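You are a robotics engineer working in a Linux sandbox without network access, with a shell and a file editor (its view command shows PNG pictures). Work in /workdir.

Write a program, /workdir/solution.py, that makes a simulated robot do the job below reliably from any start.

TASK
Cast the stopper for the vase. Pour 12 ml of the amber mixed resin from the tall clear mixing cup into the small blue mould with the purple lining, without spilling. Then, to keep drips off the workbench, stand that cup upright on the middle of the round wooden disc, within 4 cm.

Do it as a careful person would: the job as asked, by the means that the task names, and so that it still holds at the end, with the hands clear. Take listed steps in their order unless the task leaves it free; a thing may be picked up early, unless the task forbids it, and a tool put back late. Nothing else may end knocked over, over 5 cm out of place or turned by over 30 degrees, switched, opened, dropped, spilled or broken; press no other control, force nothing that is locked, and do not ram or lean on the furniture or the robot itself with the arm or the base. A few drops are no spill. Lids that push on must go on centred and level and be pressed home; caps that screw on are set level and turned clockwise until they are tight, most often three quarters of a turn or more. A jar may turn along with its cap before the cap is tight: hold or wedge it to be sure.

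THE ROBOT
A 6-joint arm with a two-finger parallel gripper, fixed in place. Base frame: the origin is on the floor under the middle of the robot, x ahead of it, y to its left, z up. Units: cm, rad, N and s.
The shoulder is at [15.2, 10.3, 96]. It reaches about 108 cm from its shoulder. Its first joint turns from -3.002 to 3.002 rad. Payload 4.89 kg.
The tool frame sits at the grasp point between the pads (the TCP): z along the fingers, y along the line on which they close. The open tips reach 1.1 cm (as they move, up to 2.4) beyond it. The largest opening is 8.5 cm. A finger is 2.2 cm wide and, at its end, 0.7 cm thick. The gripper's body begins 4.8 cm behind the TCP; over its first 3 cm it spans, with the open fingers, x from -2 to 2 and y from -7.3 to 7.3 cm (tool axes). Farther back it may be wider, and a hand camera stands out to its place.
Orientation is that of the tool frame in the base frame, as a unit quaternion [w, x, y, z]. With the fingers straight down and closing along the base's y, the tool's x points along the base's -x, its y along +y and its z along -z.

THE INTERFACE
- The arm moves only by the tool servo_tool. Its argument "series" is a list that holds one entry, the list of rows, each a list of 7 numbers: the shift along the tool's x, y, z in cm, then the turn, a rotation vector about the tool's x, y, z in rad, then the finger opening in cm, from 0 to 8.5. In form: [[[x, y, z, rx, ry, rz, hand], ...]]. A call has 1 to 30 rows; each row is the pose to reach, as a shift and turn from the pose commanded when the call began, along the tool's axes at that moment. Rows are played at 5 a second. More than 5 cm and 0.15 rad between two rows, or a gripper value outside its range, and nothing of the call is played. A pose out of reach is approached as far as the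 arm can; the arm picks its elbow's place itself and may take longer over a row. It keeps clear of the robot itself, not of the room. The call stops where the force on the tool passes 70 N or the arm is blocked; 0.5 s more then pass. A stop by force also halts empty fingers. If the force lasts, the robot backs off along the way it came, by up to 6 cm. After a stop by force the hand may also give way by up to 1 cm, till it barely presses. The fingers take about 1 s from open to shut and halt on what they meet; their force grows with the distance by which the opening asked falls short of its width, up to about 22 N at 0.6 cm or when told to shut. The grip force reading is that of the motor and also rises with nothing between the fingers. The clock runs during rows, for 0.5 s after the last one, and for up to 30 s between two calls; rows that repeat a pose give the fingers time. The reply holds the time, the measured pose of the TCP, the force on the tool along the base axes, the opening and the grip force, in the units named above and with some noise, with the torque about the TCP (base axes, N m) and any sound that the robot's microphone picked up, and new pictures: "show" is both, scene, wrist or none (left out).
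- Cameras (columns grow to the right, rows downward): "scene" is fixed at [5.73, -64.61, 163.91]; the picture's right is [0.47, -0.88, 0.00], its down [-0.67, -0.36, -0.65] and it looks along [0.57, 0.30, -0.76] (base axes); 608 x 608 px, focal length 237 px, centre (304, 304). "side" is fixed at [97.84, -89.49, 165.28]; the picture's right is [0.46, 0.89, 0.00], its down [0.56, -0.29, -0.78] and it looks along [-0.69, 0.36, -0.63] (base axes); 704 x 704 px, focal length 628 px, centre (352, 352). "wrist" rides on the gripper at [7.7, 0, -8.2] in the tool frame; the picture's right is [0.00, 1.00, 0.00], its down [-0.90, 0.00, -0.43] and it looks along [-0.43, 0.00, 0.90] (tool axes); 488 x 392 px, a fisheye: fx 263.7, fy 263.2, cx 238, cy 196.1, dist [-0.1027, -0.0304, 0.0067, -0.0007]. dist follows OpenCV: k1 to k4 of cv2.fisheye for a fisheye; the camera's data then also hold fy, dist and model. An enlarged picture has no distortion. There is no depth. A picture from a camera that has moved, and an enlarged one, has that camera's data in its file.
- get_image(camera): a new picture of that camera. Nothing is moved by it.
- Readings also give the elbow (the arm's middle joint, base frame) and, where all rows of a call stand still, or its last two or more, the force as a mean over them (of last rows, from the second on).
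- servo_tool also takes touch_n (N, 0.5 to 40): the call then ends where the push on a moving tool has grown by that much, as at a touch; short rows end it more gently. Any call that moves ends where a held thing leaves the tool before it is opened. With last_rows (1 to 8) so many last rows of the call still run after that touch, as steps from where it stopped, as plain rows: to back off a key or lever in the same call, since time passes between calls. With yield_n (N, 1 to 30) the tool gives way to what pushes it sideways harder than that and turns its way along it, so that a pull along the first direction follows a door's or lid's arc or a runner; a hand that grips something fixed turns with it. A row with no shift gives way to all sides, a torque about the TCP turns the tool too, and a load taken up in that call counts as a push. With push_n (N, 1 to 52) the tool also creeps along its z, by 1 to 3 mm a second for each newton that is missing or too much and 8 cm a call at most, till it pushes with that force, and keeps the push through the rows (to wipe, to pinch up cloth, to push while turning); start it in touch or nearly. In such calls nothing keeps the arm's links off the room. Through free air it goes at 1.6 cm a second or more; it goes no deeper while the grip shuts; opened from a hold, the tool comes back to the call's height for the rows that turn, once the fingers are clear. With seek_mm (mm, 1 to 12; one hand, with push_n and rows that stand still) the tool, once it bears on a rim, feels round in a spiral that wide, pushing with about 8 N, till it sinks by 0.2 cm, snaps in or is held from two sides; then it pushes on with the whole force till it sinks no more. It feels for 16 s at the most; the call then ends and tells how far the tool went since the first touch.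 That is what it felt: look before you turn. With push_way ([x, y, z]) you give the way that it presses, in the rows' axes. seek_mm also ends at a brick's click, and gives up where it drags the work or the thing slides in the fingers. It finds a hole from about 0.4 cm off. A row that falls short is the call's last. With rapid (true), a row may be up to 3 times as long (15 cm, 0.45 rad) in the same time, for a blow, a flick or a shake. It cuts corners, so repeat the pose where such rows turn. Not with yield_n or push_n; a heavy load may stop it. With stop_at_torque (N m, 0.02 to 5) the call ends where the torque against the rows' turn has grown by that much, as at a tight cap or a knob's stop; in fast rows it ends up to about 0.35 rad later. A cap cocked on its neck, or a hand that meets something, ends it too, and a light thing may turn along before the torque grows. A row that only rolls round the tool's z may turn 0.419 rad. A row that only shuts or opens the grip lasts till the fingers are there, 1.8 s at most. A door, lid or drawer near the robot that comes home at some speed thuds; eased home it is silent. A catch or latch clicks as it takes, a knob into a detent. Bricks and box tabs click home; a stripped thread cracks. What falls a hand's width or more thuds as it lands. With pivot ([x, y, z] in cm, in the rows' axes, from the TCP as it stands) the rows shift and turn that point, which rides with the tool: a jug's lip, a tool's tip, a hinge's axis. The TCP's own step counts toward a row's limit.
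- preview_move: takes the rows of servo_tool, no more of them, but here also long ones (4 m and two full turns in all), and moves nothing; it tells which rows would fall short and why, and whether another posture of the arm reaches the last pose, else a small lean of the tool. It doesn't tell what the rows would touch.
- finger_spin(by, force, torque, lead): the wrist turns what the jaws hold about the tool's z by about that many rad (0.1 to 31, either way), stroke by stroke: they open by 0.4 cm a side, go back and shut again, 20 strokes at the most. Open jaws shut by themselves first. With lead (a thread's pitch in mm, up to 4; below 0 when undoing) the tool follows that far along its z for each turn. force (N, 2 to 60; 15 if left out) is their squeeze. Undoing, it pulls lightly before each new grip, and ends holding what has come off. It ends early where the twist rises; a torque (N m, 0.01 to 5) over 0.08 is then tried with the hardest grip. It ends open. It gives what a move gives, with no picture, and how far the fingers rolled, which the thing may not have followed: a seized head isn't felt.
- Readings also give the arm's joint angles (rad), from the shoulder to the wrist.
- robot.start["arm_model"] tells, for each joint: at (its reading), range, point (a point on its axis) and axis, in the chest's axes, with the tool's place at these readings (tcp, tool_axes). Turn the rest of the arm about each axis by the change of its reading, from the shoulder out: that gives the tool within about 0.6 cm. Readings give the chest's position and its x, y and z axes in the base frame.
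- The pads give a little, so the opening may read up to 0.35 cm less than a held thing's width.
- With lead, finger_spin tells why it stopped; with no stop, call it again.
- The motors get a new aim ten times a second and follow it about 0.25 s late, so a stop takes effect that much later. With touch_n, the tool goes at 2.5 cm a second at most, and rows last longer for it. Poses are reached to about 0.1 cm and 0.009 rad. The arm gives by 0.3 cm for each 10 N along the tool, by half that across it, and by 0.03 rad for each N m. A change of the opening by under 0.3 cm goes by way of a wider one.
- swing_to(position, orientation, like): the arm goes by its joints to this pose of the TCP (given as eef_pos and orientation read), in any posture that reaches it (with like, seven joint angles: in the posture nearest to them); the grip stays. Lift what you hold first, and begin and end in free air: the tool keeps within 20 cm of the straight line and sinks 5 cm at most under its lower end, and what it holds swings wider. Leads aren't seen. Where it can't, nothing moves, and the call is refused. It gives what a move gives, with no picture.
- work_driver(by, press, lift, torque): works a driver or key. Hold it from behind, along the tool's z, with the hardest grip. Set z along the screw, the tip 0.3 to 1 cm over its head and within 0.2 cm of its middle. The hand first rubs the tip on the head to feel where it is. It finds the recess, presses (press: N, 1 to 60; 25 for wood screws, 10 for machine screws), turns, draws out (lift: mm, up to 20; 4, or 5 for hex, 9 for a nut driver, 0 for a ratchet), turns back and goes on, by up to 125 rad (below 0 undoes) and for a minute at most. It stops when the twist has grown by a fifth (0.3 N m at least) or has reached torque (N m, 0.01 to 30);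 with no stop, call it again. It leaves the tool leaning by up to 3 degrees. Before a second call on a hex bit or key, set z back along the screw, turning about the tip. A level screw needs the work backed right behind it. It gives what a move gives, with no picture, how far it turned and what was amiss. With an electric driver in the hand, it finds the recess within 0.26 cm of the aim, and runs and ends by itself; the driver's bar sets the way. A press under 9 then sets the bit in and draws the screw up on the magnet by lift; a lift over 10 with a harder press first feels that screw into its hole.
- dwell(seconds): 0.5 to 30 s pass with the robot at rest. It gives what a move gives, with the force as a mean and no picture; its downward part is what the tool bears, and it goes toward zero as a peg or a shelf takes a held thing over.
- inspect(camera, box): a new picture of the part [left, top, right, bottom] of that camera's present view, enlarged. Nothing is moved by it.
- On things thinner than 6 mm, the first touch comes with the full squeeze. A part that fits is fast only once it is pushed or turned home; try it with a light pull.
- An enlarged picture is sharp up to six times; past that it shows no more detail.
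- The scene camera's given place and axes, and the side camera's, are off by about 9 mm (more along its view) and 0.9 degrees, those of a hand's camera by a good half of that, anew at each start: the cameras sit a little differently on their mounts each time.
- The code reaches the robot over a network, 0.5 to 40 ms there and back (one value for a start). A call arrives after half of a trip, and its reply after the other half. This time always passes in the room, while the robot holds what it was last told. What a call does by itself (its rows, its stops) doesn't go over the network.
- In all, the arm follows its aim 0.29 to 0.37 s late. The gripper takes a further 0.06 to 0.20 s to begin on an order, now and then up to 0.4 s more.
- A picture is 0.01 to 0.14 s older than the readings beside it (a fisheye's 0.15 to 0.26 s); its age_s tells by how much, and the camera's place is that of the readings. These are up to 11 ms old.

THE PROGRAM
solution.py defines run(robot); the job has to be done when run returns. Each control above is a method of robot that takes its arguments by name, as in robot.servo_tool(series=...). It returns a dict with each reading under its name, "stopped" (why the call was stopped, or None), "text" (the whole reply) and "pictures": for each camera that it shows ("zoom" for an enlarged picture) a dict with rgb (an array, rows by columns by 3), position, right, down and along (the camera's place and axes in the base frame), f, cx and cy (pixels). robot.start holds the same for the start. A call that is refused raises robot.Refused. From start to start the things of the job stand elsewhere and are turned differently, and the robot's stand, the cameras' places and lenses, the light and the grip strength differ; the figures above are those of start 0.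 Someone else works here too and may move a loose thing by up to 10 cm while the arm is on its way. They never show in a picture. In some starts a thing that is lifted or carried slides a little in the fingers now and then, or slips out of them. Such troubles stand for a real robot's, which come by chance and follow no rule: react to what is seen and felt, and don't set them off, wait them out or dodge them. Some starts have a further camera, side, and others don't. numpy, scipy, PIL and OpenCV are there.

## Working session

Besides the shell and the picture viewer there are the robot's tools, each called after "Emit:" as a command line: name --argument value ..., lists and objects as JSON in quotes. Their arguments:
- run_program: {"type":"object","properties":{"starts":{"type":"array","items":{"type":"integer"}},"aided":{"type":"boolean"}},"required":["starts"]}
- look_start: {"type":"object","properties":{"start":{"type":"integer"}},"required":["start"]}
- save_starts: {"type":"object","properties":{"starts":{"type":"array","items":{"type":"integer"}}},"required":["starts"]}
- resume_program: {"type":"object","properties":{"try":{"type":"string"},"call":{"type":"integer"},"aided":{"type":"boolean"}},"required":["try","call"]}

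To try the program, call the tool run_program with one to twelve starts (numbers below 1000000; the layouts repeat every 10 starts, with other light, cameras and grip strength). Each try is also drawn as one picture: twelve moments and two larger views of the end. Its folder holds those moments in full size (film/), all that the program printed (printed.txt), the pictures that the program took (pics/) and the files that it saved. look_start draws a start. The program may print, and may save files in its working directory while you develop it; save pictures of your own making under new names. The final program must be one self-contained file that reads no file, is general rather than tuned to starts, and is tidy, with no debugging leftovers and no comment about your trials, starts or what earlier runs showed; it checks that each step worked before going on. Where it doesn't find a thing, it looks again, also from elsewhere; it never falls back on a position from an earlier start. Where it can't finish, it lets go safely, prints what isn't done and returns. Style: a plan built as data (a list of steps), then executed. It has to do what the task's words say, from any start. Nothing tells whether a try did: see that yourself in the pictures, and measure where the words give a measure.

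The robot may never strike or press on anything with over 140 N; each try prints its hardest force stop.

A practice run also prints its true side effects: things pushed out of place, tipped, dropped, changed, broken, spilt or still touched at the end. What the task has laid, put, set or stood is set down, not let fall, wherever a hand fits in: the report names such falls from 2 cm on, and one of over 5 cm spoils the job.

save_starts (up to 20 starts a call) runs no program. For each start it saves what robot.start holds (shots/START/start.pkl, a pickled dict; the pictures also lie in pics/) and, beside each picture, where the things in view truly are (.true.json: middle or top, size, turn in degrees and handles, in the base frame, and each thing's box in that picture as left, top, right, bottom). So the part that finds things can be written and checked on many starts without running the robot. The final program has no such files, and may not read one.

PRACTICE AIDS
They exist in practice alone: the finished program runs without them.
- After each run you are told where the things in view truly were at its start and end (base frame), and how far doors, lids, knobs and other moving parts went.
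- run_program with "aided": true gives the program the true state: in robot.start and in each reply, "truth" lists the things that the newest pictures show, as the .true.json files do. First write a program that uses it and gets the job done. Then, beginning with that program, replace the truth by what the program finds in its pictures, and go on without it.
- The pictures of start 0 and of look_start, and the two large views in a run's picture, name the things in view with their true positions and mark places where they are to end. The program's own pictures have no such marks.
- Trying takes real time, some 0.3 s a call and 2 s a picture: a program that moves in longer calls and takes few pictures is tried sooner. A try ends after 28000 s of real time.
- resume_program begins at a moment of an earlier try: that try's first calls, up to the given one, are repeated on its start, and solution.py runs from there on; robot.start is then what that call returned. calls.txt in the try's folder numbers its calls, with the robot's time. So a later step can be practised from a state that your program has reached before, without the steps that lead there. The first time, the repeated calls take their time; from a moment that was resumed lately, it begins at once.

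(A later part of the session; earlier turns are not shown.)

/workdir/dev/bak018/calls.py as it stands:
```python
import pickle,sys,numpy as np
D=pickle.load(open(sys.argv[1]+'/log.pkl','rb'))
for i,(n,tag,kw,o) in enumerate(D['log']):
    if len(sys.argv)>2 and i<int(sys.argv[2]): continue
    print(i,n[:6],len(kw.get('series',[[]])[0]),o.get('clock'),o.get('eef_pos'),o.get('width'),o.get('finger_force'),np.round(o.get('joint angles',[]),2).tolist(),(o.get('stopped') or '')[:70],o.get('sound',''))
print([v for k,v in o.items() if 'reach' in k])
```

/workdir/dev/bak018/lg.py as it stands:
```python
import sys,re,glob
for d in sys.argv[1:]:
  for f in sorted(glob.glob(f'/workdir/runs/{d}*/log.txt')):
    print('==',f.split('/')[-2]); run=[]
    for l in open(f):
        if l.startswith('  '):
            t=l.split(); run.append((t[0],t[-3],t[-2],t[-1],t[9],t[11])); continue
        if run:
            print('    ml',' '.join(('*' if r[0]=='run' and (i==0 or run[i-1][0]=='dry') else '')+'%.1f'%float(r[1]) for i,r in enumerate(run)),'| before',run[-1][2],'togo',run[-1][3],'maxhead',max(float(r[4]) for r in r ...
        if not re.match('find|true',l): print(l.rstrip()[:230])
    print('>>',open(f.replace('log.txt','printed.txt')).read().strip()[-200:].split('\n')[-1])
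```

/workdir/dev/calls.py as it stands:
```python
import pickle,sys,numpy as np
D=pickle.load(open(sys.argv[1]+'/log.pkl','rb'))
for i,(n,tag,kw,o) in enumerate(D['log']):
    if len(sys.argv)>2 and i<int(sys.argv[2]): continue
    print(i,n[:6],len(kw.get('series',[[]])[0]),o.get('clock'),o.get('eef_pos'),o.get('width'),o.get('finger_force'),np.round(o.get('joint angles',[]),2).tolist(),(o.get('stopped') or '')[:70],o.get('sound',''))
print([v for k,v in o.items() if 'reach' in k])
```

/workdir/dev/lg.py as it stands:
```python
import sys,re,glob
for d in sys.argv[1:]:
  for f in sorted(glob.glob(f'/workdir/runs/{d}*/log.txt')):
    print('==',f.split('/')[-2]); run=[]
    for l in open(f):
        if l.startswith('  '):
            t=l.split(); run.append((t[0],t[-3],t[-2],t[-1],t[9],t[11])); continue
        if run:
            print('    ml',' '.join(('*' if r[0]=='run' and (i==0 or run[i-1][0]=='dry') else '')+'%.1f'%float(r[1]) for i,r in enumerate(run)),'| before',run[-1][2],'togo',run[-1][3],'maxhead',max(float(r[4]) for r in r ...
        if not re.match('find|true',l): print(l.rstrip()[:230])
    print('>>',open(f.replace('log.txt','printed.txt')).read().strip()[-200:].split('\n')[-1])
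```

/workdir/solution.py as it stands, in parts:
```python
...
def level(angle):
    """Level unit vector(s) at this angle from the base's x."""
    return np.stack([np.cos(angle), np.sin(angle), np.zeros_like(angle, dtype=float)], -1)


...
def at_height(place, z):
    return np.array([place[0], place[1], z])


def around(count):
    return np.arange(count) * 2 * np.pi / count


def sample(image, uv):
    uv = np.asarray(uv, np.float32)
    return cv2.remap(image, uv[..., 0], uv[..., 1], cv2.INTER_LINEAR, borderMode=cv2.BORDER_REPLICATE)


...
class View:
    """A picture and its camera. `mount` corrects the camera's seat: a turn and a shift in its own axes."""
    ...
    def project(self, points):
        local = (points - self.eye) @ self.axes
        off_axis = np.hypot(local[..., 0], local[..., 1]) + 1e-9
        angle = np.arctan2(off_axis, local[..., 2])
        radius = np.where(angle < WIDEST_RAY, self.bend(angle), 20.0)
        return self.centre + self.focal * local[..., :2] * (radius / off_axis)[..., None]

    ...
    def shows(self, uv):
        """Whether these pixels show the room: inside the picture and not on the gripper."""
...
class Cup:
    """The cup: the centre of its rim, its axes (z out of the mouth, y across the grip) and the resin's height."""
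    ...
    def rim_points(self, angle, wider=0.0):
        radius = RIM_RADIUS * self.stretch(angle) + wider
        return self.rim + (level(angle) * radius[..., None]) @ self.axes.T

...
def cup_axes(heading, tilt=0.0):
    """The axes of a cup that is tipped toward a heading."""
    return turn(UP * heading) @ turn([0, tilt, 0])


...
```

Emit:
run_program --starts '[11080,12081,13082,14083,15084,16085,17086,18087,19088,20089,8077,2071]'

```text
start 11080: the program ran to its end; ended at 187 s after 96 calls; force stops 0; side effects: none; picture: runs/019_start11080/film.png
truly, at the start (base frame, cm): mixing cup middle [24.9, -56.7, 94.7], turned 121.0 degrees; silicone mould middle [50.3, -39.8, 93.1], turned 0.0 degrees; round table top middle [31.2, -82.6, 90.9], turned 44.0 degrees; bottle cap middle [9.5, -57.4, 101.5], turned 40.0 degrees; bottle cap middle [5.6, -62.8, 101.5], turned 40.0 degrees; hardener bottle middle [9.5, -57.4, 96.0], turned 40.0 degrees; masking tape middle [21.7, -37.0, 91.7], turned 10.0 degrees; screwdriver middle [11.4, -39.9, 91.5], turned -40.0 degrees; resin bottle middle [5.6, -62.8, 96.0], turned 40.0 degrees; putty scrap middle [15.0, -62.9, 90.1], turned 0.0 degrees; sheathing tape middle [-9.9, -44.8, 93.0], turned 58.0 degrees; wood splint middle [43.4, -34.3, 90.2], turned 4.0 degrees; paper towel middle [44.6, -30.6, 89.6], its own corners [[28.3, -38.5, 90.0], [53.6, -46.2, 90.0], [60.9, -22.3, 89.9], [35.8, -19.3, 82.8]], 95% lying open
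truly, at the end (base frame, cm): mixing cup middle [31.1, -82.5, 96.5], turned 101.0 degrees; silicone mould middle [50.3, -39.7, 93.1], turned 0.0 degrees; round table top middle [31.2, -82.6, 90.9], turned 44.0 degrees; bottle cap middle [5.6, -62.8, 101.5], turned 40.0 degrees; bottle cap middle [9.5, -57.4, 101.5], turned 40.0 degrees; resin bottle middle [5.6, -62.8, 96.0], turned 40.0 degrees; putty scrap middle [15.0, -62.9, 90.1], turned 0.0 degrees; stirring stick middle [7.0, -77.0, 90.1], turned 0.0 degrees; hardener bottle middle [9.5, -57.4, 96.0], turned 40.0 degrees; putty plug middle [54.4, -77.1, 100.7], turned 0.0 degrees; measuring cup middle [46.4, -57.5, 91.6], turned 20.0 degrees; vase middle [54.4, -77.1, 96.0], turned 0.0 degrees; masking tape middle [21.7, -37.0, 91.7], turned 10.0 degrees
truly, parts that move: resin box lid turns from 0 (shut) to 170 (open) degrees: 36.5 at the start, 36.5 to 36.5 on the way, 36.5 at the end
Poured 11.8 ml; the cup stands 0.2 cm from the disc's middle.

start 12081: the program ran to its end; ended at 180 s after 93 calls; force stops 0; side effects: none; picture: runs/019_start12081/film.png
truly, at the start (base frame, cm): mixing cup middle [28.3, -53.0, 94.7], turned -17.0 degrees; silicone mould middle [45.3, -39.8, 93.1], turned 0.0 degrees; round table top middle [24.7, -79.9, 90.9], turned -26.0 degrees; bottle cap middle [0.6, -62.8, 101.5], turned 40.0 degrees; resin bottle middle [0.6, -62.8, 96.0], turned 40.0 degrees; bottle cap middle [4.5, -57.4, 101.5], turned 40.0 degrees; stirring stick middle [2.0, -77.0, 90.1], turned 0.0 degrees; hardener bottle middle [4.5, -57.4, 96.0], turned 40.0 degrees; mixing cup middle [-29.0, -87.0, 94.7], turned 40.0 degrees; putty scrap middle [10.0, -62.9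, 90.1], turned 0.0 degrees; mixing cup middle [-40.0, -82.0, 94.7], turned 70.0 degrees; sheathing tape middle [-14.9, -44.8, 93.0], turned 58.0 degrees
truly, at the end (base frame, cm): mixing cup middle [24.8, -79.9, 96.5], turned -56.0 degrees; silicone mould middle [45.3, -39.7, 93.1], turned 0.0 degrees; round table top middle [24.7, -79.9, 90.9], turned -26.0 degrees; bottle cap middle [0.6, -62.8, 101.5], turned 40.0 degrees; bottle cap middle [4.5, -57.4, 101.5], turned 40.0 degrees; resin bottle middle [0.6, -62.8, 96.0], turned 40.0 degrees; hardener bottle middle [4.5, -57.4, 96.0], turned 40.0 degrees; putty scrap middle [10.0, -62.9, 90.1], turned 0.0 degrees; stirring stick middle [2.0, -77.0, 90.1], turned 0.0 degrees; putty plug middle [49.5, -77.1, 100.7], turned 0.0 degrees; measuring cup middle [41.4, -57.5, 91.6], turned 20.0 degrees; vase middle [49.5, -77.1, 96.0], turned 0.0 degrees; masking tape middle [16.7, -37.0, 91.7], turned 10.0 degrees; measuring cup middle [48.2, -56.9, 91.6], turned 150.0 degrees; sheathing tape middle [-14.9, -44.8, 93.0], turned 58.0 degrees
truly, parts that move: resin box lid turns from 0 (shut) to 170 (open) degrees: 36.5 at the start, 36.5 to 36.5 on the way, 36.5 at the end
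Poured 11.8 ml; the cup stands 0.1 cm from the disc's middle.

start 13082: the program ran to its end; ended at 173 s after 89 calls; force stops 0; side effects: none; picture: runs/019_start13082/film.png
truly, at the start (base frame, cm): mixing cup middle [73.1, 29.3, 94.7], turned -40.0 degrees; silicone mould middle [44.8, 45.3, 93.1], turned 90.0 degrees; round table top middle [98.7, 12.0, 90.9], turned 144.0 degrees; sheathing tape middle [49.8, -14.9, 93.0], turned 148.0 degrees; bottle cap middle [62.4, 4.5, 101.5], turned 130.0 degrees; bottle cap middle [67.8, 0.6, 101.5], turned 130.0 degrees; screwdriver middle [44.9, 6.4, 91.5], turned 50.0 degrees; hardener bottle middle [62.4, 4.5, 96.0], turned 130.0 degrees; resin bottle middle [67.8, 0.6, 96.0], turned 130.0 degrees; masking tape middle [42.0, 16.7, 91.7], turned 100.0 degrees; tape measure middle [38.0, -43.0, 93.3], turned 110.0 degrees; pot lid middle [60.0, -44.0, 95.9], turned 90.0 degrees
truly, at the end (base frame, cm): mixing cup middle [98.8, 12.0, 96.5], turned -66.0 degrees; silicone mould middle [44.7, 45.3, 93.1], turned 90.0 degrees; round table top middle [98.7, 12.0, 90.9], turned 143.0 degrees; stirring stick middle [82.0, 2.0, 90.1], turned 90.0 degrees; bottle cap middle [67.8, 0.6, 101.5], turned 130.0 degrees; resin bottle middle [67.8, 0.6, 96.0], turned 130.0 degrees; bottle cap middle [62.4, 4.5, 101.5], turned 130.0 degrees; hardener bottle middle [62.4, 4.5, 96.0], turned 130.0 degrees; mixing cup middle [92.0, -29.0, 94.7], turned 130.0 degrees
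truly, parts that move: resin box lid turns from 0 (shut) to 170 (open) degrees: 36.5 at the start, 36.5 to 36.5 on the way, 36.5 at the end
Poured 11.5 ml; the cup stands 0.2 cm from the disc's middle.

start 14083: the program ran to its end; ended at 178 s after 92 calls; force stops 0; side effects: none; picture: runs/019_start14083/film.png
truly, at the start (base frame, cm): mixing cup middle [25.5, -59.0, 94.7], turned -7.0 degrees; silicone mould middle [45.3, -39.8, 93.1], turned 0.0 degrees; round table top middle [25.7, -88.4, 90.9], turned 123.0 degrees; resin box lid middle [72.9, -42.4, 104.2], turned to 36.5 degrees (shut 0.0, open 170.0); crumpled cling film middle [44.8, -39.8, 91.8]; paper towel middle [39.6, -30.6, 89.6], its own corners [[23.3, -38.5, 90.0], [48.6, -46.2, 90.0], [55.9, -22.3, 89.9], [30.8, -19.3, 82.8]], 95% lying open; wood splint middle [38.4, -34.3, 90.2], turned 4.0 degrees; plywood offcut middle [49.1, -41.5, 90.6], turned 4.0 degrees; taped dowel middle [63.2, -36.2, 90.3], turned -97.0 degrees; resin box middle [72.9, -42.3, 96.3], turned -30.0 degrees; measuring cup middle [48.2, -56.9, 91.6], turned 150.0 degrees
truly, at the end (base frame, cm): mixing cup middle [25.7, -88.4, 96.5], turned -32.0 degrees; silicone mould middle [45.3, -39.7, 93.1], turned 0.0 degrees; round table top middle [25.7, -88.4, 90.9], turned 123.0 degrees; bottle cap middle [0.6, -62.8, 101.5], turned 40.0 degrees; stirring stick middle [2.0, -77.0, 90.1], turned 0.0 degrees; bottle cap middle [4.5, -57.4, 101.5], turned 40.0 degrees; resin bottle middle [0.6, -62.8, 96.0], turned 40.0 degrees; putty scrap middle [10.0, -62.9, 90.1], turned 0.0 degrees; hardener bottle middle [4.5, -57.4, 96.0], turned 40.0 degrees; putty plug middle [49.5, -77.1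, 100.7], turned 0.0 degrees; vase middle [49.5, -77.1, 96.0], turned 0.0 degrees; measuring cup middle [41.4, -57.5, 91.6], turned 20.0 degrees
truly, parts that move: resin box lid turns from 0 (shut) to 170 (open) degrees: 36.5 at the start, 36.5 to 36.5 on the way, 36.5 at the end
Poured 11.6 ml; the cup stands 0.2 cm from the disc's middle.

start 15084: the program ran to its end; ended at 306 s after 165 calls; force stops 0; side effects: none; picture: runs/019_start15084/film.png
truly, at the start (base frame, cm): mixing cup middle [21.7, -59.2, 94.7], turned -106.0 degrees; silicone mould middle [45.3, -39.8, 93.1], turned 0.0 degrees; round table top middle [26.9, -80.5, 90.9], turned -54.0 degrees; paper towel middle [39.6, -30.6, 89.6], its own corners [[23.3, -38.5, 90.0], [48.6, -46.2, 90.0], [55.9, -22.3, 89.9], [30.8, -19.3, 82.8]], 95% lying open; wood splint middle [38.4, -34.3, 90.2], turned 4.0 degrees; crumpled cling film middle [44.8, -39.8, 91.8]; plywood offcut middle [49.1, -41.5, 90.6], turned 4.0 degrees; resin box lid middle [72.9, -42.4, 104.2], turned to 36.5 degrees (shut 0.0, open 170.0); masking tape middle [16.7, -37.0, 91.7], turned 10.0 degrees; taped dowel middle [63.2, -36.2, 90.3], turned -97.0 degrees
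truly, at the end (base frame, cm): mixing cup middle [26.9, -80.6, 96.5], turned -137.0 degrees; silicone mould middle [45.3, -39.7, 93.1], turned 0.0 degrees; round table top middle [26.9, -80.5, 90.9], turned -54.0 degrees; bottle cap middle [4.5, -57.4, 101.5], turned 40.0 degrees; bottle cap middle [0.6, -62.8, 101.5], turned 40.0 degrees; hardener bottle middle [4.5, -57.4, 96.0], turned 40.0 degrees; resin bottle middle [0.6, -62.8, 96.0], turned 40.0 degrees; putty scrap middle [10.0, -62.9, 90.1], turned 0.0 degrees; stirring stick middle [2.0, -77.0, 90.1], turned 0.0 degrees; putty plug middle [49.5, -77.1, 100.7], turned 0.0 degrees; measuring cup middle [41.4, -57.5, 91.6], turned 20.0 degrees; vase middle [49.5, -77.1, 96.0], turned 0.0 degrees; masking tape middle [16.7, -37.0, 91.7], turned 10.0 degrees; measuring cup middle [48.2, -56.9, 91.6], turned 150.0 degrees
truly, parts that move: resin box lid turns from 0 (shut) to 170 (open) degrees: 36.5 at the start, 36.5 to 36.5 on the way, 36.5 at the end
Poured 11.7 ml; the cup stands 0.2 cm from the disc's middle.

start 16085: the program ran to its end; ended at 175 s after 92 calls; force stops 0; side effects: none; picture: runs/019_start16085/film.png
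truly, at the start (base frame, cm): mixing cup middle [64.1, 28.1, 94.7], turned -117.0 degrees; silicone mould middle [44.8, 45.3, 93.1], turned 90.0 degrees; round table top middle [95.2, 10.7, 90.9], turned -172.0 degrees; masking tape middle [42.0, 16.7, 91.7], turned 100.0 degrees; bottle cap middle [62.4, 4.5, 101.5], turned 130.0 degrees; wood splint middle [39.3, 38.4, 90.2], turned 94.0 degrees; screwdriver middle [44.9, 6.4, 91.5], turned 50.0 degrees; hardener bottle middle [62.4, 4.5, 96.0], turned 130.0 degrees; bottle cap middle [67.8, 0.6, 101.5], turned 130.0 degrees; paper towel middle [35.6, 39.6, 89.6], its own corners [[43.5, 23.3, 90.0], [51.2, 48.6, 90.0], [27.3, 55.9, 89.9], [24.3, 30.8, 82.8]], 95% lying open; crumpled cling film middle [44.8, 44.8, 91.8]; measuring cup middle [62.5, 41.4, 91.6], turned 110.0 degrees; plywood offcut middle [46.5, 49.1, 90.6], turned 94.0 degrees; resin bottle middle [67.8, 0.6, 96.0], turned 130.0 degrees
truly, at the end (base frame, cm): mixing cup middle [95.2, 10.8, 96.5], turned -146.0 degrees; silicone mould middle [44.7, 45.3, 93.1], turned 90.0 degrees; round table top middle [95.2, 10.7, 90.9], turned -172.0 degrees; bottle cap middle [67.8, 0.6, 101.5], turned 130.0 degrees; stirring stick middle [82.0, 2.0, 90.1], turned 90.0 degrees; resin bottle middle [67.8, 0.6, 96.0], turned 130.0 degrees; bottle cap middle [62.4, 4.5, 101.5], turned 130.0 degrees; hardener bottle middle [62.4, 4.5, 96.0], turned 130.0 degrees; mixing cup middle [92.0, -29.0, 94.7], turned 130.0 degrees
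truly, parts that move: resin box lid turns from 0 (shut) to 170 (open) degrees: 36.5 at the start, 36.5 to 36.5 on the way, 36.5 at the end
Poured 11.8 ml; the cup stands 0.1 cm from the disc's middle.

start 17086: the program ran to its end; ended at 143 s after 73 calls; force stops 0; side effects: none; picture: runs/019_start17086/film.png
truly, at the start (base frame, cm): mixing cup middle [33.5, -54.1, 94.7], turned 103.0 degrees; silicone mould middle [50.3, -39.8, 93.1], turned 0.0 degrees; round table top middle [29.8, -81.6, 90.9], turned 54.0 degrees; masking tape middle [21.7, -37.0, 91.7], turned 10.0 degrees; wood splint middle [43.4, -34.3, 90.2], turned 4.0 degrees; crumpled cling film middle [49.8, -39.8, 91.8]; paper towel middle [44.6, -30.6, 89.6], its own corners [[28.3, -38.5, 90.0], [53.6, -46.2, 90.0], [60.9, -22.3, 89.9], [35.8, -19.3, 82.8]], 95% lying open; bottle cap middle [9.5, -57.4, 101.5], turned 40.0 degrees; plywood offcut middle [54.1, -41.5, 90.6], turned 4.0 degrees; measuring cup middle [46.4, -57.5, 91.6], turned 20.0 degrees; hardener bottle middle [9.5, -57.4, 96.0], turned 40.0 degrees; screwdriver middle [11.4, -39.9, 91.5], turned -40.0 degrees; bottle cap middle [5.6, -62.8, 101.5], turned 40.0 degrees; measuring cup middle [53.2, -56.9, 91.6], turned 150.0 degrees; putty scrap middle [15.0, -62.9, 90.1], turned 0.0 degrees; resin bottle middle [5.6, -62.8, 96.0], turned 40.0 degrees
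truly, at the end (base frame, cm): mixing cup middle [29.8, -81.6, 96.5], turned 61.0 degrees; silicone mould middle [50.3, -39.7, 93.1], turned 0.0 degrees; round table top middle [29.8, -81.6, 90.9], turned 54.0 degrees; bottle cap middle [5.6, -62.8, 101.5], turned 40.0 degrees; bottle cap middle [9.5, -57.4, 101.5], turned 40.0 degrees; resin bottle middle [5.6, -62.8, 96.0], turned 40.0 degrees; hardener bottle middle [9.5, -57.4, 96.0], turned 40.0 degrees; putty scrap middle [15.0, -62.9, 90.1], turned 0.0 degrees; stirring stick middle [7.0, -77.0, 90.1], turned 0.0 degrees; putty plug middle [54.5, -77.1, 100.7], turned 0.0 degrees; measuring cup middle [46.4, -57.5, 91.6], turned 20.0 degrees; vase middle [54.5, -77.1, 96.0], turned 0.0 degrees; masking tape middle [21.7, -37.0, 91.7], turned 10.0 degrees
truly, parts that move: resin box lid turns from 0 (shut) to 170 (open) degrees: 36.5 at the start, 36.5 to 36.5 on the way, 36.5 at the end
Poured 11.5 ml; the cup stands 0.2 cm from the disc's middle.

start 18087: the program ran to its end; ended at 178 s after 94 calls; force stops 0; side effects: none; picture: runs/019_start18087/film.png
truly, at the start (base frame, cm): mixing cup middle [29.9, -53.4, 94.7], turned 103.0 degrees; silicone mould middle [45.3, -39.8, 93.1], turned 0.0 degrees; round table top middle [26.8, -83.1, 90.9], turned 144.0 degrees; bottle cap middle [4.5, -57.4, 101.5], turned 40.0 degrees; bottle cap middle [0.6, -62.8, 101.5], turned 40.0 degrees; hardener bottle middle [4.5, -57.4, 96.0], turned 40.0 degrees; resin bottle middle [0.6, -62.8, 96.0], turned 40.0 degrees; screwdriver middle [6.4, -39.9, 91.5], turned -40.0 degrees; masking tape middle [16.7, -37.0, 91.7], turned 10.0 degrees; sheathing tape middle [-14.9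, -44.8, 93.0], turned 58.0 degrees; putty scrap middle [10.0, -62.9, 90.1], turned 0.0 degrees; stirring stick middle [2.0, -77.0, 90.1], turned 0.0 degrees
truly, at the end (base frame, cm): mixing cup middle [26.8, -83.1, 96.5], turned 65.0 degrees; silicone mould middle [45.3, -39.7, 93.1], turned 0.0 degrees; round table top middle [26.8, -83.1, 90.9], turned 144.0 degrees; bottle cap middle [0.6, -62.8, 101.5], turned 40.0 degrees; bottle cap middle [4.5, -57.4, 101.5], turned 40.0 degrees; stirring stick middle [2.0, -77.0, 90.1], turned 0.0 degrees; resin bottle middle [0.6, -62.8, 96.0], turned 40.0 degrees; putty scrap middle [10.0, -62.9, 90.1], turned 0.0 degrees; hardener bottle middle [4.5, -57.4, 96.0], turned 40.0 degrees; putty plug middle [49.5, -77.1, 100.7], turned 0.0 degrees; vase middle [49.5, -77.1, 96.0], turned 0.0 degrees; measuring cup middle [41.4, -57.5, 91.6], turned 20.0 degrees
truly, parts that move: resin box lid turns from 0 (shut) to 170 (open) degrees: 36.5 at the start, 36.5 to 36.5 on the way, 36.5 at the end
Poured 12.0 ml; the cup stands 0.2 cm from the disc's middle.

start 19088: the program ran to its end; ended at 167 s after 86 calls; force stops 0; side effects: none; picture: runs/019_start19088/film.png
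truly, at the start (base frame, cm): mixing cup middle [71.0, 25.6, 94.7], turned 41.0 degrees; silicone mould middle [44.8, 45.3, 93.1], turned 90.0 degrees; round table top middle [99.9, 14.6, 90.9], turned 12.0 degrees; bottle cap middle [62.4, 4.5, 101.5], turned 130.0 degrees; bottle cap middle [67.8, 0.6, 101.5], turned 130.0 degrees; hardener bottle middle [62.4, 4.5, 96.0], turned 130.0 degrees; sheathing tape middle [49.8, -14.9, 93.0], turned 148.0 degrees; screwdriver middle [44.9, 6.4, 91.5], turned 50.0 degrees; resin bottle middle [67.8, 0.6, 96.0], turned 130.0 degrees; masking tape middle [42.0, 16.7, 91.7], turned 100.0 degrees; putty scrap middle [67.9, 10.0, 90.1], turned 90.0 degrees
truly, at the end (base frame, cm): mixing cup middle [99.9, 14.8, 96.5], turned 28.0 degrees; silicone mould middle [44.7, 45.3, 93.1], turned 90.0 degrees; round table top middle [99.9, 14.6, 90.9], turned 12.0 degrees; stirring stick middle [82.0, 2.0, 90.1], turned 90.0 degrees; bottle cap middle [67.8, 0.6, 101.5], turned 130.0 degrees; resin bottle middle [67.8, 0.6, 96.0], turned 130.0 degrees; bottle cap middle [62.4, 4.5, 101.5], turned 130.0 degrees; putty scrap middle [67.9, 10.0, 90.1], turned 90.0 degrees; hardener bottle middle [62.4, 4.5, 96.0], turned 130.0 degrees; mixing cup middle [92.0, -29.0, 94.7], turned 130.0 degrees
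truly, parts that move: resin box lid turns from 0 (shut) to 170 (open) degrees: 36.5 at the start, 36.5 to 36.5 on the way, 36.5 at the end
Poured 11.6 ml; the cup stands 0.1 cm from the disc's middle.

start 20089: the program ran to its end; ended at 184 s after 97 calls; force stops 0; side effects: none; picture: runs/019_start20089/film.png
truly, at the start (base frame, cm): mixing cup middle [24.1, -56.1, 94.7], turned -9.0 degrees; silicone mould middle [40.3, -39.8, 93.1], turned 0.0 degrees; round table top middle [20.1, -89.1, 90.9], turned -87.0 degrees; resin box lid middle [67.9, -42.4, 104.2], turned to 36.5 degrees (shut 0.0, open 170.0); taped dowel middle [58.2, -36.2, 90.3], turned -97.0 degrees; crumpled cling film middle [39.8, -39.8, 91.8]; plywood offcut middle [44.1, -41.5, 90.6], turned 4.0 degrees; paper towel middle [34.6, -30.6, 89.6], its own corners [[18.3, -38.5, 90.0], [43.6, -46.2, 90.0], [50.9, -22.3, 89.9], [25.8, -19.3, 82.8]], 95% lying open; resin box middle [67.9, -42.3, 96.3], turned -30.0 degrees; wood splint middle [33.4, -34.3, 90.2], turned 4.0 degrees; measuring cup middle [43.2, -56.9, 91.6], turned 150.0 degrees
truly, at the end (base frame, cm): mixing cup middle [20.2, -89.0, 96.5], turned -28.0 degrees; silicone mould middle [40.3, -39.7, 93.1], turned 0.0 degrees; round table top middle [20.1, -89.1, 90.9], turned -87.0 degrees; bottle cap middle [-4.4, -62.8, 101.5], turned 40.0 degrees; stirring stick middle [-3.0, -77.0, 90.1], turned 0.0 degrees; bottle cap middle [-0.5, -57.4, 101.5], turned 40.0 degrees; resin bottle middle [-4.4, -62.8, 96.0], turned 40.0 degrees; putty scrap middle [5.0, -62.9, 90.1], turned 0.0 degrees; hardener bottle middle [-0.5, -57.4, 96.0], turned 40.0 degrees; putty plug middle [44.5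, -77.1, 100.7], turned 0.0 degrees; vase middle [44.5, -77.1, 96.0], turned 0.0 degrees; measuring cup middle [36.4, -57.5, 91.6], turned 20.0 degrees
truly, parts that move: resin box lid turns from 0 (shut) to 170 (open) degrees: 36.5 at the start, 36.5 to 36.5 on the way, 36.5 at the end
Trouble with 'stand the cup on the middle of the disc': the arm fell short of its aim
Poured 12.4 ml; the cup stands 0.1 cm from the disc's middle.

start 8077: the program ran to its end; ended at 184 s after 97 calls; force stops 0; side effects: none; picture: runs/019_start8077/film.png
truly, at the start (base frame, cm): mixing cup middle [29.9, -53.4, 94.7], turned 103.0 degrees; silicone mould middle [45.3, -39.8, 93.1], turned 0.0 degrees; round table top middle [26.8, -83.1, 90.9], turned 144.0 degrees; wood splint middle [38.4, -34.3, 90.2], turned 4.0 degrees; crumpled cling film middle [44.8, -39.8, 91.8]; paper towel middle [39.6, -30.6, 89.6], its own corners [[23.3, -38.5, 90.0], [48.6, -46.2, 90.0], [55.9, -22.3, 89.9], [30.8, -19.3, 82.8]], 95% lying open; masking tape middle [16.7, -37.0, 91.7], turned 10.0 degrees; plywood offcut middle [49.1, -41.5, 90.6], turned 4.0 degrees; measuring cup middle [41.4, -57.5, 91.6], turned 20.0 degrees; measuring cup middle [48.2, -56.9, 91.6], turned 150.0 degrees; bottle cap middle [4.5, -57.4, 101.5], turned 40.0 degrees; taped dowel middle [63.2, -36.2, 90.3], turned -97.0 degrees; screwdriver middle [6.4, -39.9, 91.5], turned -40.0 degrees; resin box lid middle [72.9, -42.4, 104.2], turned to 36.5 degrees (shut 0.0, open 170.0)
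truly, at the end (base frame, cm): mixing cup middle [26.9, -83.0, 96.5], turned 56.0 degrees; silicone mould middle [45.3, -39.7, 93.1], turned 0.0 degrees; round table top middle [26.8, -83.1, 90.9], turned 144.0 degrees; bottle cap middle [0.6, -62.8, 101.5], turned 40.0 degrees; bottle cap middle [4.5, -57.4, 101.5], turned 40.0 degrees; resin bottle middle [0.6, -62.8, 96.0], turned 40.0 degrees; stirring stick middle [2.0, -77.0, 90.1], turned 0.0 degrees; putty scrap middle [10.0, -62.9, 90.1], turned 0.0 degrees; hardener bottle middle [4.5, -57.4, 96.0], turned 40.0 degrees; putty plug middle [49.5, -77.1, 100.7], turned 0.0 degrees; measuring cup middle [41.4, -57.5, 91.6], turned 20.0 degrees; vase middle [49.5, -77.1, 96.0], turned 0.0 degrees
truly, parts that move: resin box lid turns from 0 (shut) to 170 (open) degrees: 36.5 at the start, 36.5 to 36.5 on the way, 36.5 at the end
Poured 11.7 ml; the cup stands 0.0 cm from the disc's middle.

start 2071: the program ran to its end; ended at 206 s after 110 calls; force stops 0; side effects: none; picture: runs/019_start2071/film.png
truly, at the start (base frame, cm): mixing cup middle [28.3, -53.0, 94.7], turned -17.0 degrees; silicone mould middle [45.3, -39.8, 93.1], turned 0.0 degrees; round table top middle [24.7, -79.9, 90.9], turned -26.0 degrees; bottle cap middle [0.6, -62.8, 101.5], turned 40.0 degrees; mixing cup middle [-29.0, -87.0, 94.7], turned 40.0 degrees; resin bottle middle [0.6, -62.8, 96.0], turned 40.0 degrees; bottle cap middle [4.5, -57.4, 101.5], turned 40.0 degrees; mixing cup middle [-40.0, -82.0, 94.7], turned 70.0 degrees; stirring stick middle [2.0, -77.0, 90.1], turned 0.0 degrees; hardener bottle middle [4.5, -57.4, 96.0], turned 40.0 degrees; stirring stick middle [-48.8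, -71.2, 95.4], turned -4.0 degrees; stirring stick middle [-49.0, -72.2, 95.1], turned -5.0 degrees; sheathing tape middle [-14.9, -44.8, 93.0], turned 58.0 degrees; pot lid middle [-44.0, -55.0, 95.9], turned 0.0 degrees; putty scrap middle [10.0, -62.9, 90.1], turned 0.0 degrees; stick tin middle [-50.0, -72.0, 93.4], turned 0.0 degrees
truly, at the end (base frame, cm): mixing cup middle [24.8, -80.0, 96.5], turned -58.0 degrees; silicone mould middle [45.3, -39.7, 93.1], turned 0.0 degrees; round table top middle [24.7, -79.9, 90.9], turned -26.0 degrees; bottle cap middle [0.6, -62.8, 101.5], turned 40.0 degrees; bottle cap middle [4.5, -57.4, 101.5], turned 40.0 degrees; resin bottle middle [0.6, -62.8, 96.0], turned 40.0 degrees; hardener bottle middle [4.5, -57.4, 96.0], turned 40.0 degrees; putty scrap middle [10.0, -62.9, 90.1], turned 0.0 degrees; stirring stick middle [2.0, -77.0, 90.1], turned 0.0 degrees; measuring cup middle [41.4, -57.5, 91.6], turned 20.0 degrees; putty plug middle [49.5, -77.1, 100.7], turned 0.0 degrees; masking tape middle [16.7, -37.0, 91.7], turned 10.0 degrees; vase middle [49.5, -77.1, 96.0], turned 0.0 degrees; sheathing tape middle [-14.9, -44.8, 93.0], turned 58.0 degrees; screwdriver middle [6.4, -39.9, 91.5], turned -40.0 degrees; measuring cup middle [48.2, -56.9, 91.6], turned 150.0 degrees
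truly, parts that move: resin box lid turns from 0 (shut) to 170 (open) degrees: 36.5 at the start, 36.5 to 36.5 on the way, 36.5 at the end
Poured 11.7 ml; the cup stands 0.1 cm from the disc's middle.
```

```bash
cd /workdir && python3 dev/lg.py 019_start20089 019_start15084 019_start17086 019_start13082| cut -c1-330; python3 dev/calls.py runs/019_start20089 80 | cut -c1-260
```

```text
== 019_start20089
pick up the cup #16 43.4 6.81 tilt 0.79 V 38.13 head -7.763 arm 0.21 [ 1.88  0.07 -1.92]
gauge #22 51.2 6.81 tilt 50.56 V 39.54 head -2.280 arm 49.59 [ 1.85  0.11 -1.97] 0.0 [ 40.37 -39.84  94.96]
    ml 35.9 36.1 35.9 36.0 35.7 35.2 35.6 35.2 35.2 35.6 *35.8 35.0 34.2 33.6 32.9 31.8 30.8 29.6 27.9 27.6 26.9 26.3 25.8 25.8 25.0 24.3 23.8 | before 35.66 togo -0.53 maxhead 0.171 arm 74.66
gauge #53 103.4 6.81 tilt 50.54 V 28.41 head -2.662 arm 49.70 [ 1.89  0.14 -1.92] 11.13 [ 40.38 -39.85  94.93]
    ml 24.0 24.3 24.1 23.7 23.8 23.8 23.7 24.5 24.2 23.6 *23.4 23.4 22.9 23.2 23.0 23.0 22.7 22.7 | before 23.93 togo -0.06 maxhead 0.163 arm 75.60
gauge #75 141.2 6.81 tilt 51.70 V 27.18 head -2.558 arm 50.50 [ 1.89  0.13 -1.96] 12.36 [ 40.36 -39.85  94.79]
pour 12 ml into the mould #76 145.1 6.81 tilt 19.07 V 26.66 head -6.602 arm 18.87 [ 1.92  0.09 -1.92]
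TROUBLE #80 152.1 6.81 tilt 19.07 V 26.66 head -6.602 arm 3.75 [ 1.92  0.09 -1.92] the arm fell short of its aim
touch #91 174.2 6.81 tilt 0.04 V 26.06 head -8.287 arm -0.31 [ 1.88  0.07 -1.93] True [ 0.02  0.07 -0.05] [ -6.12 -68.52 112.06]
stand the cup on the middle of the disc #97 184.1 8.47 tilt 0.26 V 28.29 head -8.184 arm -0.28 [ 20.   -89.09 101.11]
>> Poured 12.4 ml; the cup stands 0.1 cm from the disc's middle.
== 019_start15084
pick up the cup #17 46.5 6.87 tilt 0.51 V 38.52 head -7.766 arm -0.08 [ 2.05  0.05 -1.83]
gauge #23 54.7 6.87 tilt 50.26 V 39.92 head -2.307 arm 49.84 [ 2.05  0.17 -1.89] 0.0 [ 45.44 -39.84  94.89]
    ml 36.1 36.8 37.4 35.7 36.3 36.3 35.7 35.2 35.4 *35.6 35.2 34.9 34.5 34.3 34.1 32.5 31.4 30.8 29.5 28.7 28.1 27.6 26.8 26.3 26.1 25.5 25.4 24.9 24.1 | before 36.06 togo -0.48 maxhead 0.194 arm 75.67
gauge #56 110.5 6.87 tilt 50.19 V 29.42 head -2.671 arm 50.63 [ 1.98  0.13 -1.89] 10.5 [ 45.44 -39.82  94.87]
    ml 25.3 25.5 25.4 25.5 26.0 25.5 25.7 24.7 *25.2 24.6 24.6 25.0 24.6 24.2 24.4 24.3 24.4 23.9 23.3 | before 25.43 togo -0.03 maxhead 0.12 arm 76.82
gauge #79 149.6 6.87 tilt 51.18 V 28.56 head -2.574 arm 51.89 [ 2.05  0.13 -1.9 ] 11.36 [ 45.42 -39.83  94.8 ]
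    ml 24.2 23.6 23.3 22.9 23.7 23.5 23.4 23.2 22.8 *23.3 22.9 23.9 22.9 22.1 22.4 22.3 | before 23.4 togo -0.26 maxhead 0.092 arm 76.71
gauge #99 184.1 6.87 tilt 51.19 V 28.50 head -2.575 arm 52.45 [ 2.01  0.13 -1.9 ] 11.42 [ 45.42 -39.82  94.78]
    ml 24.0 23.7 23.7 24.1 23.9 23.8 23.8 *23.8 24.3 24.2 20.4 | before 23.83 togo -0.56 maxhead 0.076 arm 76.46
gauge #114 210.6 6.85 tilt 49.82 V 28.45 head -2.754 arm 54.32 [ 2.18  0.1  -1.93] 11.47 [ 45.41 -39.82  94.74]
    ml 24.2 22.9 23.0 23.3 23.6 23.6 23.3 *23.8 23.3 23.2 22.1 23.1 23.1 21.8 | before 23.44 togo -0.41 maxhead 0.092 arm 80.07
gauge #132 241.3 6.85 tilt 50.79 V 28.45 head -2.628 arm 55.57 [ 2.16  0.11 -1.9 ] 11.47 [ 45.41 -39.82  94.75]
    ml 24.2 24.2 23.1 23.5 22.9 22.7 22.5 22.5 23.4 *22.8 23.3 23.4 22.5 22.8 21.8 | before 23.18 togo -0.11 maxhead 0.124 arm 80.57
pour 12 ml into the mould #152 277.3 6.85 tilt 19.44 V 27.09 head -6.547 arm 25.28 [ 2.18  0.1  -1.89]
touch #159 295.9 6.85 tilt 0.12 V 26.93 head -8.248 arm 6.04 [ 2.13  0.05 -1.95] True [-0.08 -0.08  0.02] [  2.99 -59.98 112.23]
stand the cup on the middle of the disc #165 305.9 8.47 tilt 0.28 V 28.70 head -8.166 arm 6.04 [ 26.75 -80.63 101.03]
>> Poured 11.7 ml; the cup stands 0.2 cm from the disc's middle.
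== 019_start17086
pick up the cup #17 44.5 6.81 tilt 0.46 V 40.41 head -7.697 arm 0.13 [ 1.93  0.14 -1.86]
gauge #23 52.3 6.81 tilt 50.26 V 40.20 head -2.298 arm 49.85 [ 1.9   0.15 -1.92] 0.0 [ 50.4  -39.87  94.97]
    ml 36.2 35.9 36.9 37.0 35.6 35.6 35.7 36.0 *36.2 36.0 35.1 35.7 35.0 35.0 34.8 34.5 33.0 31.7 30.0 29.6 28.9 27.9 27.4 27.2 26.8 26.7 26.6 26.1 24.8 24.8 23.6 | before 36.13 togo -0.88 maxhead 0.202 arm 75.70
gauge #58 109.1 6.82 tilt 50.38 V 28.67 head -2.673 arm 50.53 [ 1.89  0.15 -1.9 ] 11.53 [ 50.4  -39.87  94.92]
pour 12 ml into the mould #59 112.9 6.82 tilt 19.98 V 28.99 head -6.416 arm 20.35 [ 1.96  0.13 -1.88]
touch #67 133.3 6.73 tilt 0.12 V 28.73 head -8.176 arm 1.25 [ 2.23  0.16 -1.77] True [-0.02 -0.08 -0.13] [  2.99 -62.11 111.04]
stand the cup on the middle of the disc #73 143.1 8.47 tilt 0.27 V 30.21 head -8.107 arm 1.68 [ 29.67 -81.71 101.05]
>> Poured 11.5 ml; the cup stands 0.2 cm from the disc's middle.
== 019_start13082
pick up the cup #16 41.1 6.85 tilt 0.80 V 39.99 head -7.690 arm -0.14 [ 2.    0.01 -1.93]
gauge #22 49.5 6.85 tilt 49.97 V 40.37 head -2.329 arm 50.26 [ 1.96  0.04 -2.  ] 0.0 [44.78 45.47 95.  ]
    ml 37.5 37.5 37.4 37.4 36.8 36.5 36.2 36.7 36.3 36.1 *36.6 35.8 34.6 34.5 33.9 33.0 32.2 31.5 30.9 30.0 29.2 27.6 27.6 26.6 26.0 25.1 | before 36.82 togo -0.65 maxhead 0.161 arm 75.86
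gauge #52 99.4 6.85 tilt 50.63 V 29.65 head -2.605 arm 51.20 [ 1.95  0.06 -2.01] 10.72 [44.79 45.47 94.97]
    ml 25.8 25.8 25.6 26.1 26.0 *26.3 26.1 25.4 25.8 25.5 25.4 25.4 25.4 25.4 24.9 24.5 24.6 24.3 | before 25.93 togo -0.1 maxhead 0.099 arm 76.29
gauge #74 136.4 6.85 tilt 51.26 V 28.84 head -2.553 arm 51.99 [ 1.94  0.07 -1.99] 11.52 [44.79 45.45 94.81]
pour 12 ml into the mould #75 140.4 6.85 tilt 19.72 V 28.84 head -6.451 arm 20.58 [ 1.99  0.01 -1.93]
touch #83 163.0 6.85 tilt 0.13 V 28.20 head -8.196 arm 1.06 [ 1.96 -0.01 -1.94] True [ 0.09 -0.03 -0.06] [ 77.95 -13.56 112.38]
stand the cup on the middle of the disc #89 172.8 8.56 tilt 0.24 V 30.20 head -8.109 arm 1.13 [ 98.87  11.89 101.11]
>> Poured 11.5 ml; the cup stands 0.2 cm from the disc's middle.
80 servo_ 17 152.1 [12.97, -71.07, 111.69] 6.81 13.1 [-1.9, 0.36, 0.0, 1.39, 1.84, 0.86, 1.69]  
81 servo_ 4 153.2 [12.99, -71.06, 111.69] 6.81 13.0 [-1.9, 0.36, 0.0, 1.39, 1.84, 0.86, 1.69]  
82 previe 2 None None None None []  
83 previe 1 None None None None []  
84 previe 1 None None None None []  
85 servo_ 14 157.1 [20.59, -88.12, 111.76] 6.81 13.1 [-1.74, 0.77, 0.0, 0.83, 1.94, 0.84, 2.06]  
86 previe 1 None None None None []  
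87 servo_ 14 160.9 [21.89, -70.12, 117.59] 6.81 13.1 [-1.77, 0.27, 0.0, 1.44, 2.03, 0.83, 2.03]  
88 previe 2 None None None None []  
89 servo_ 15 165.0 [20.29, -89.05, 111.77] 6.81 13.0 [-1.74, 0.8, 0.0, 0.78, 1.93, 0.84, 2.06]  
90 servo_ 10 171.0 [20.09, -89.1, 100.26] 6.81 13.4 [-1.75, 0.85, 0.0, 0.99, 2.18, 0.84, 2.07]  
91 servo_ 18 174.2 [20.19, -88.98, 98.43] 6.81 13.8 [-1.74, 0.86, 0.0, 1.01, 2.22, 0.84, 2.07] stopped in row 12: the force on the tool changed by as much as was ask 
92 servo_ 3 175.9 [20.19, -88.98, 98.43] 8.47 0.0 [-1.74, 0.86, 0.0, 1.01, 2.22, 0.84, 2.07]  
93 servo_ 3 177.5 [20.08, -89.1, 98.45] 8.47 0.2 [-1.75, 0.86, 0.0, 1.01, 2.22, 0.84, 2.07]  
94 servo_ 11 180.4 [20.08, -89.19, 106.48] 8.47 0.1 [-1.75, 0.82, 0.0, 0.88, 2.05, 0.84, 2.07]  
95 inspec 0 None None None None []  
96 previe 1 None None None None []  
97 servo_ 13 184.1 [8.18, -81.91, 115.57] 8.47 0.0 [-1.92, 0.6, 0.0, 0.98, 1.77, 0.8, 1.83]  
[]
```

```bash
cd /workdir && for f in runs/019*/log.txt; do echo -n "$f: "; grep '^gauge' $f | sed -E 's/.*\] +([-0-9.]+) \[.*/\1/' | tr '\n' ' '; echo; done; python3 - <<'E'
import pickle,numpy as np
L=pickle.load(open('runs/019_start20089/log.pkl','rb'))['log']
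for i in range(76,82):
    n,_,kw,o=L[i]
    print(i,n,np.round(kw['series'][0][-1],2),o.get('text')[:700].replace('\n',' | '))
E
```

```text
runs/019_start11080/log.txt: 0.0 9.72 11.83 
runs/019_start12081/log.txt: 0.0 10.11 11.8 
runs/019_start13082/log.txt: 0.0 10.72 11.52 
runs/019_start14083/log.txt: 0.0 11.08 11.59 
runs/019_start15084/log.txt: 0.0 10.5 11.36 11.42 11.47 11.47 
runs/019_start16085/log.txt: 0.0 10.36 11.82 
runs/019_start17086/log.txt: 0.0 11.53 
runs/019_start18087/log.txt: 0.0 11.16 12.02 
runs/019_start19088/log.txt: 0.0 10.55 11.6 
runs/019_start20089/log.txt: 0.0 11.13 12.36 
runs/019_start2071/log.txt: 0.0 10.31 10.55 11.71 
runs/019_start8077/log.txt: 0.0 9.97 11.67 
76 servo_tool [-0.81 -0.13 -8.94 -0.    0.55 -0.    6.45] clock: 145.1 | eef_pos: [35.75, -39.81, 111.91] | orientation: [-0.002, 0.974, 0.005, 0.226] | contact_force: [-0.1, 0.5, 0.4] | mean force: [0.1, 0.0, -0.3] | moment: [-0.01, 0.02, -0.02] | width: 6.81 | finger_force: 13.2 | joint angles: [-1.433, -0.157, 0.0, 1.854, 1.758, 1.119, 1.712] | elbow: [5.87, 6.75, 138.0] | joints allow a turn about the tool's z of: [1.222, -4.712] | chest position: [0.01, -0.02, 95.99] | chest axes: [[1.0, 0.0, 0.0], [0.0, 1.0, 0.0], [0.0, 0.0, 1.0]]
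77 preview_move [-19.93  48.12   5.07  -0.32   0.32   0.44   6.45] every row is in reach
78 preview_move [-26.42  39.8  -12.75  -0.32   0.32   0.44   6.45] every row is in reach
79 servo_tool [-13.39  19.8   -6.43  -0.16   0.16   0.22   6.45] clock: 149.7 | eef_pos: [21.21, -59.76, 111.84] | orientation: [0.051, 0.945, -0.12, 0.3] | contact_force: [-0.3, -0.3, -0.9] | mean force: [-0.19, -0.15, -0.49] | moment: [-0.01, 0.02, -0.04] | width: 6.81 | finger_force: 13.2 | joint angles: [-1.782, 0.131, 0.0, 1.625, 1.813, 0.955, 1.63] | elbow: [5.53, -5.51, 137.81] | joints allow a turn about the tool's z of: [1.396, -4.538] | chest position: [0.01, -0.02, 95.99] | chest axes: [[1.0, 0.0, 0.0], [0.0, 1.0, 0.0], [0.0, 0.0, 1.0]]
80 servo_tool [-7.52 23.17 -4.43 -0.16  0.17  0.22  6.45] clock: 152.1 | eef_pos: [12.97, -71.07, 111.69] | orientation: [0.081, 0.917, -0.188, 0.343] | contact_force: [-0.1, -0.5, -1.1] | moment: [0.01, -0.01, 0.0] | width: 6.81 | finger_force: 13.1 | joint angles: [-1.895, 0.358, 0.0, 1.389, 1.841, 0.857, 1.688] | elbow: [1.89, -14.43, 135.66] | out of reach, approached as far as the arm can: row 9 (row 9: the arm would meet the robot's body; short by 2.1 cm and 0.035 rad) | joints allow a turn about the tool's z of: [1.222, -4.712] | chest position: [0.01, -0.02, 95.99] | chest axes: [[1.0, -0.0001, 0.0], [0.0001, 1.0, 0.0], [0.0, 0.0, 1.0]]
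81 servo_tool [ 0.11 -0.03  0.14  0.01  0.07  0.01  6.45] clock: 153.2 | eef_pos: [12.99, -71.06, 111.69] | orientation: [0.081, 0.917, -0.188, 0.343] | contact_force: [-0.4, 0.7, -0.2] | moment: [0.01, -0.01, 0.0] | width: 6.81 | finger_force: 13.0 | joint angles: [-1.895, 0.358, 0.0, 1.389, 1.841, 0.857, 1.686] | elbow: [1.89, -14.43, 135.66] | out of reach, approached as far as the arm can: row 2 (row 2: the arm would meet the robot's body; short by 0.2 cm and 0.07 rad) | joints allow a turn about the tool's z of: [1.222, -4.712] | chest position: [0.01, -0.02, 95.99] | chest axes: [[1.0, 0.0, 0.0], [0.0, 1.0, 0.0], [0.0, 0.0, 1.0]]
```

```bash
cd /workdir && python3 - <<'E'
import pickle,numpy as np,cv2
import solution as S
P=pickle.load(open('runs/019_start20089/log.pkl','rb')); L=P['log']
o=L[89][3]; v=S.View(o['pictures']['wrist'],P['mount'])
w,x,y,z=o['orientation']; A=S.Rotation.from_quat([x,y,z,w]).as_matrix(); p=np.array(o['eef_pos']); h=np.arctan2(A[0,1],-A[1,1])
cup=S.Cup(p+A@np.array([1.9,0.1,-1.92]),S.cup_axes(h))
m=np.zeros(v.rgb.shape[:2],np.uint8)
pts=np.vstack([cup.rim_points(S.around(40)),cup.foot+S.level(S.around(40))*2.9])
cv2.fillConvexPoly(m,cv2.convexHull(np.rint(v.project(pts)).astype(np.int32)),1)
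for off in ([0,0,0],[-16,0,0],[-8,16,6],[-12,11,4],[-12,11,0],[-14,10,0],[-14,8,0],[-16,8,0],[-16,12,0],[-14,14,0],[-10,10,0],[-14,10,4]):
    d=S.at_height(cup.foot,91.8)-S.cup_axes(h)@off
    uv=v.project(d+S.level(S.around(120))[None]*11)
    sh=v.shows(uv)[0]; c=S.sample(m.astype(np.float32),uv)[0]<0.5
    print(off,sh.sum(),(sh&c).sum(),round((sh&c).sum()/sh.sum(),2))
cv2.imwrite('pics/a.png',np.hstack([L[i][3]['pictures']['wrist']['rgb'][...,::-1] for i in (80,85,87)]))
E
```

```text
[0, 0, 0] 51 1 0.02
[-16, 0, 0] 120 81 0.68
[-8, 16, 6] 95 65 0.68
[-12, 11, 4] 97 63 0.65
[-12, 11, 0] 97 68 0.7
[-14, 10, 0] 103 76 0.74
[-14, 8, 0] 106 76 0.72
[-16, 8, 0] 114 87 0.76
[-16, 12, 0] 107 86 0.8
[-14, 14, 0] 100 80 0.8
[-10, 10, 0] 97 63 0.65
[-14, 10, 4] 103 70 0.68
```

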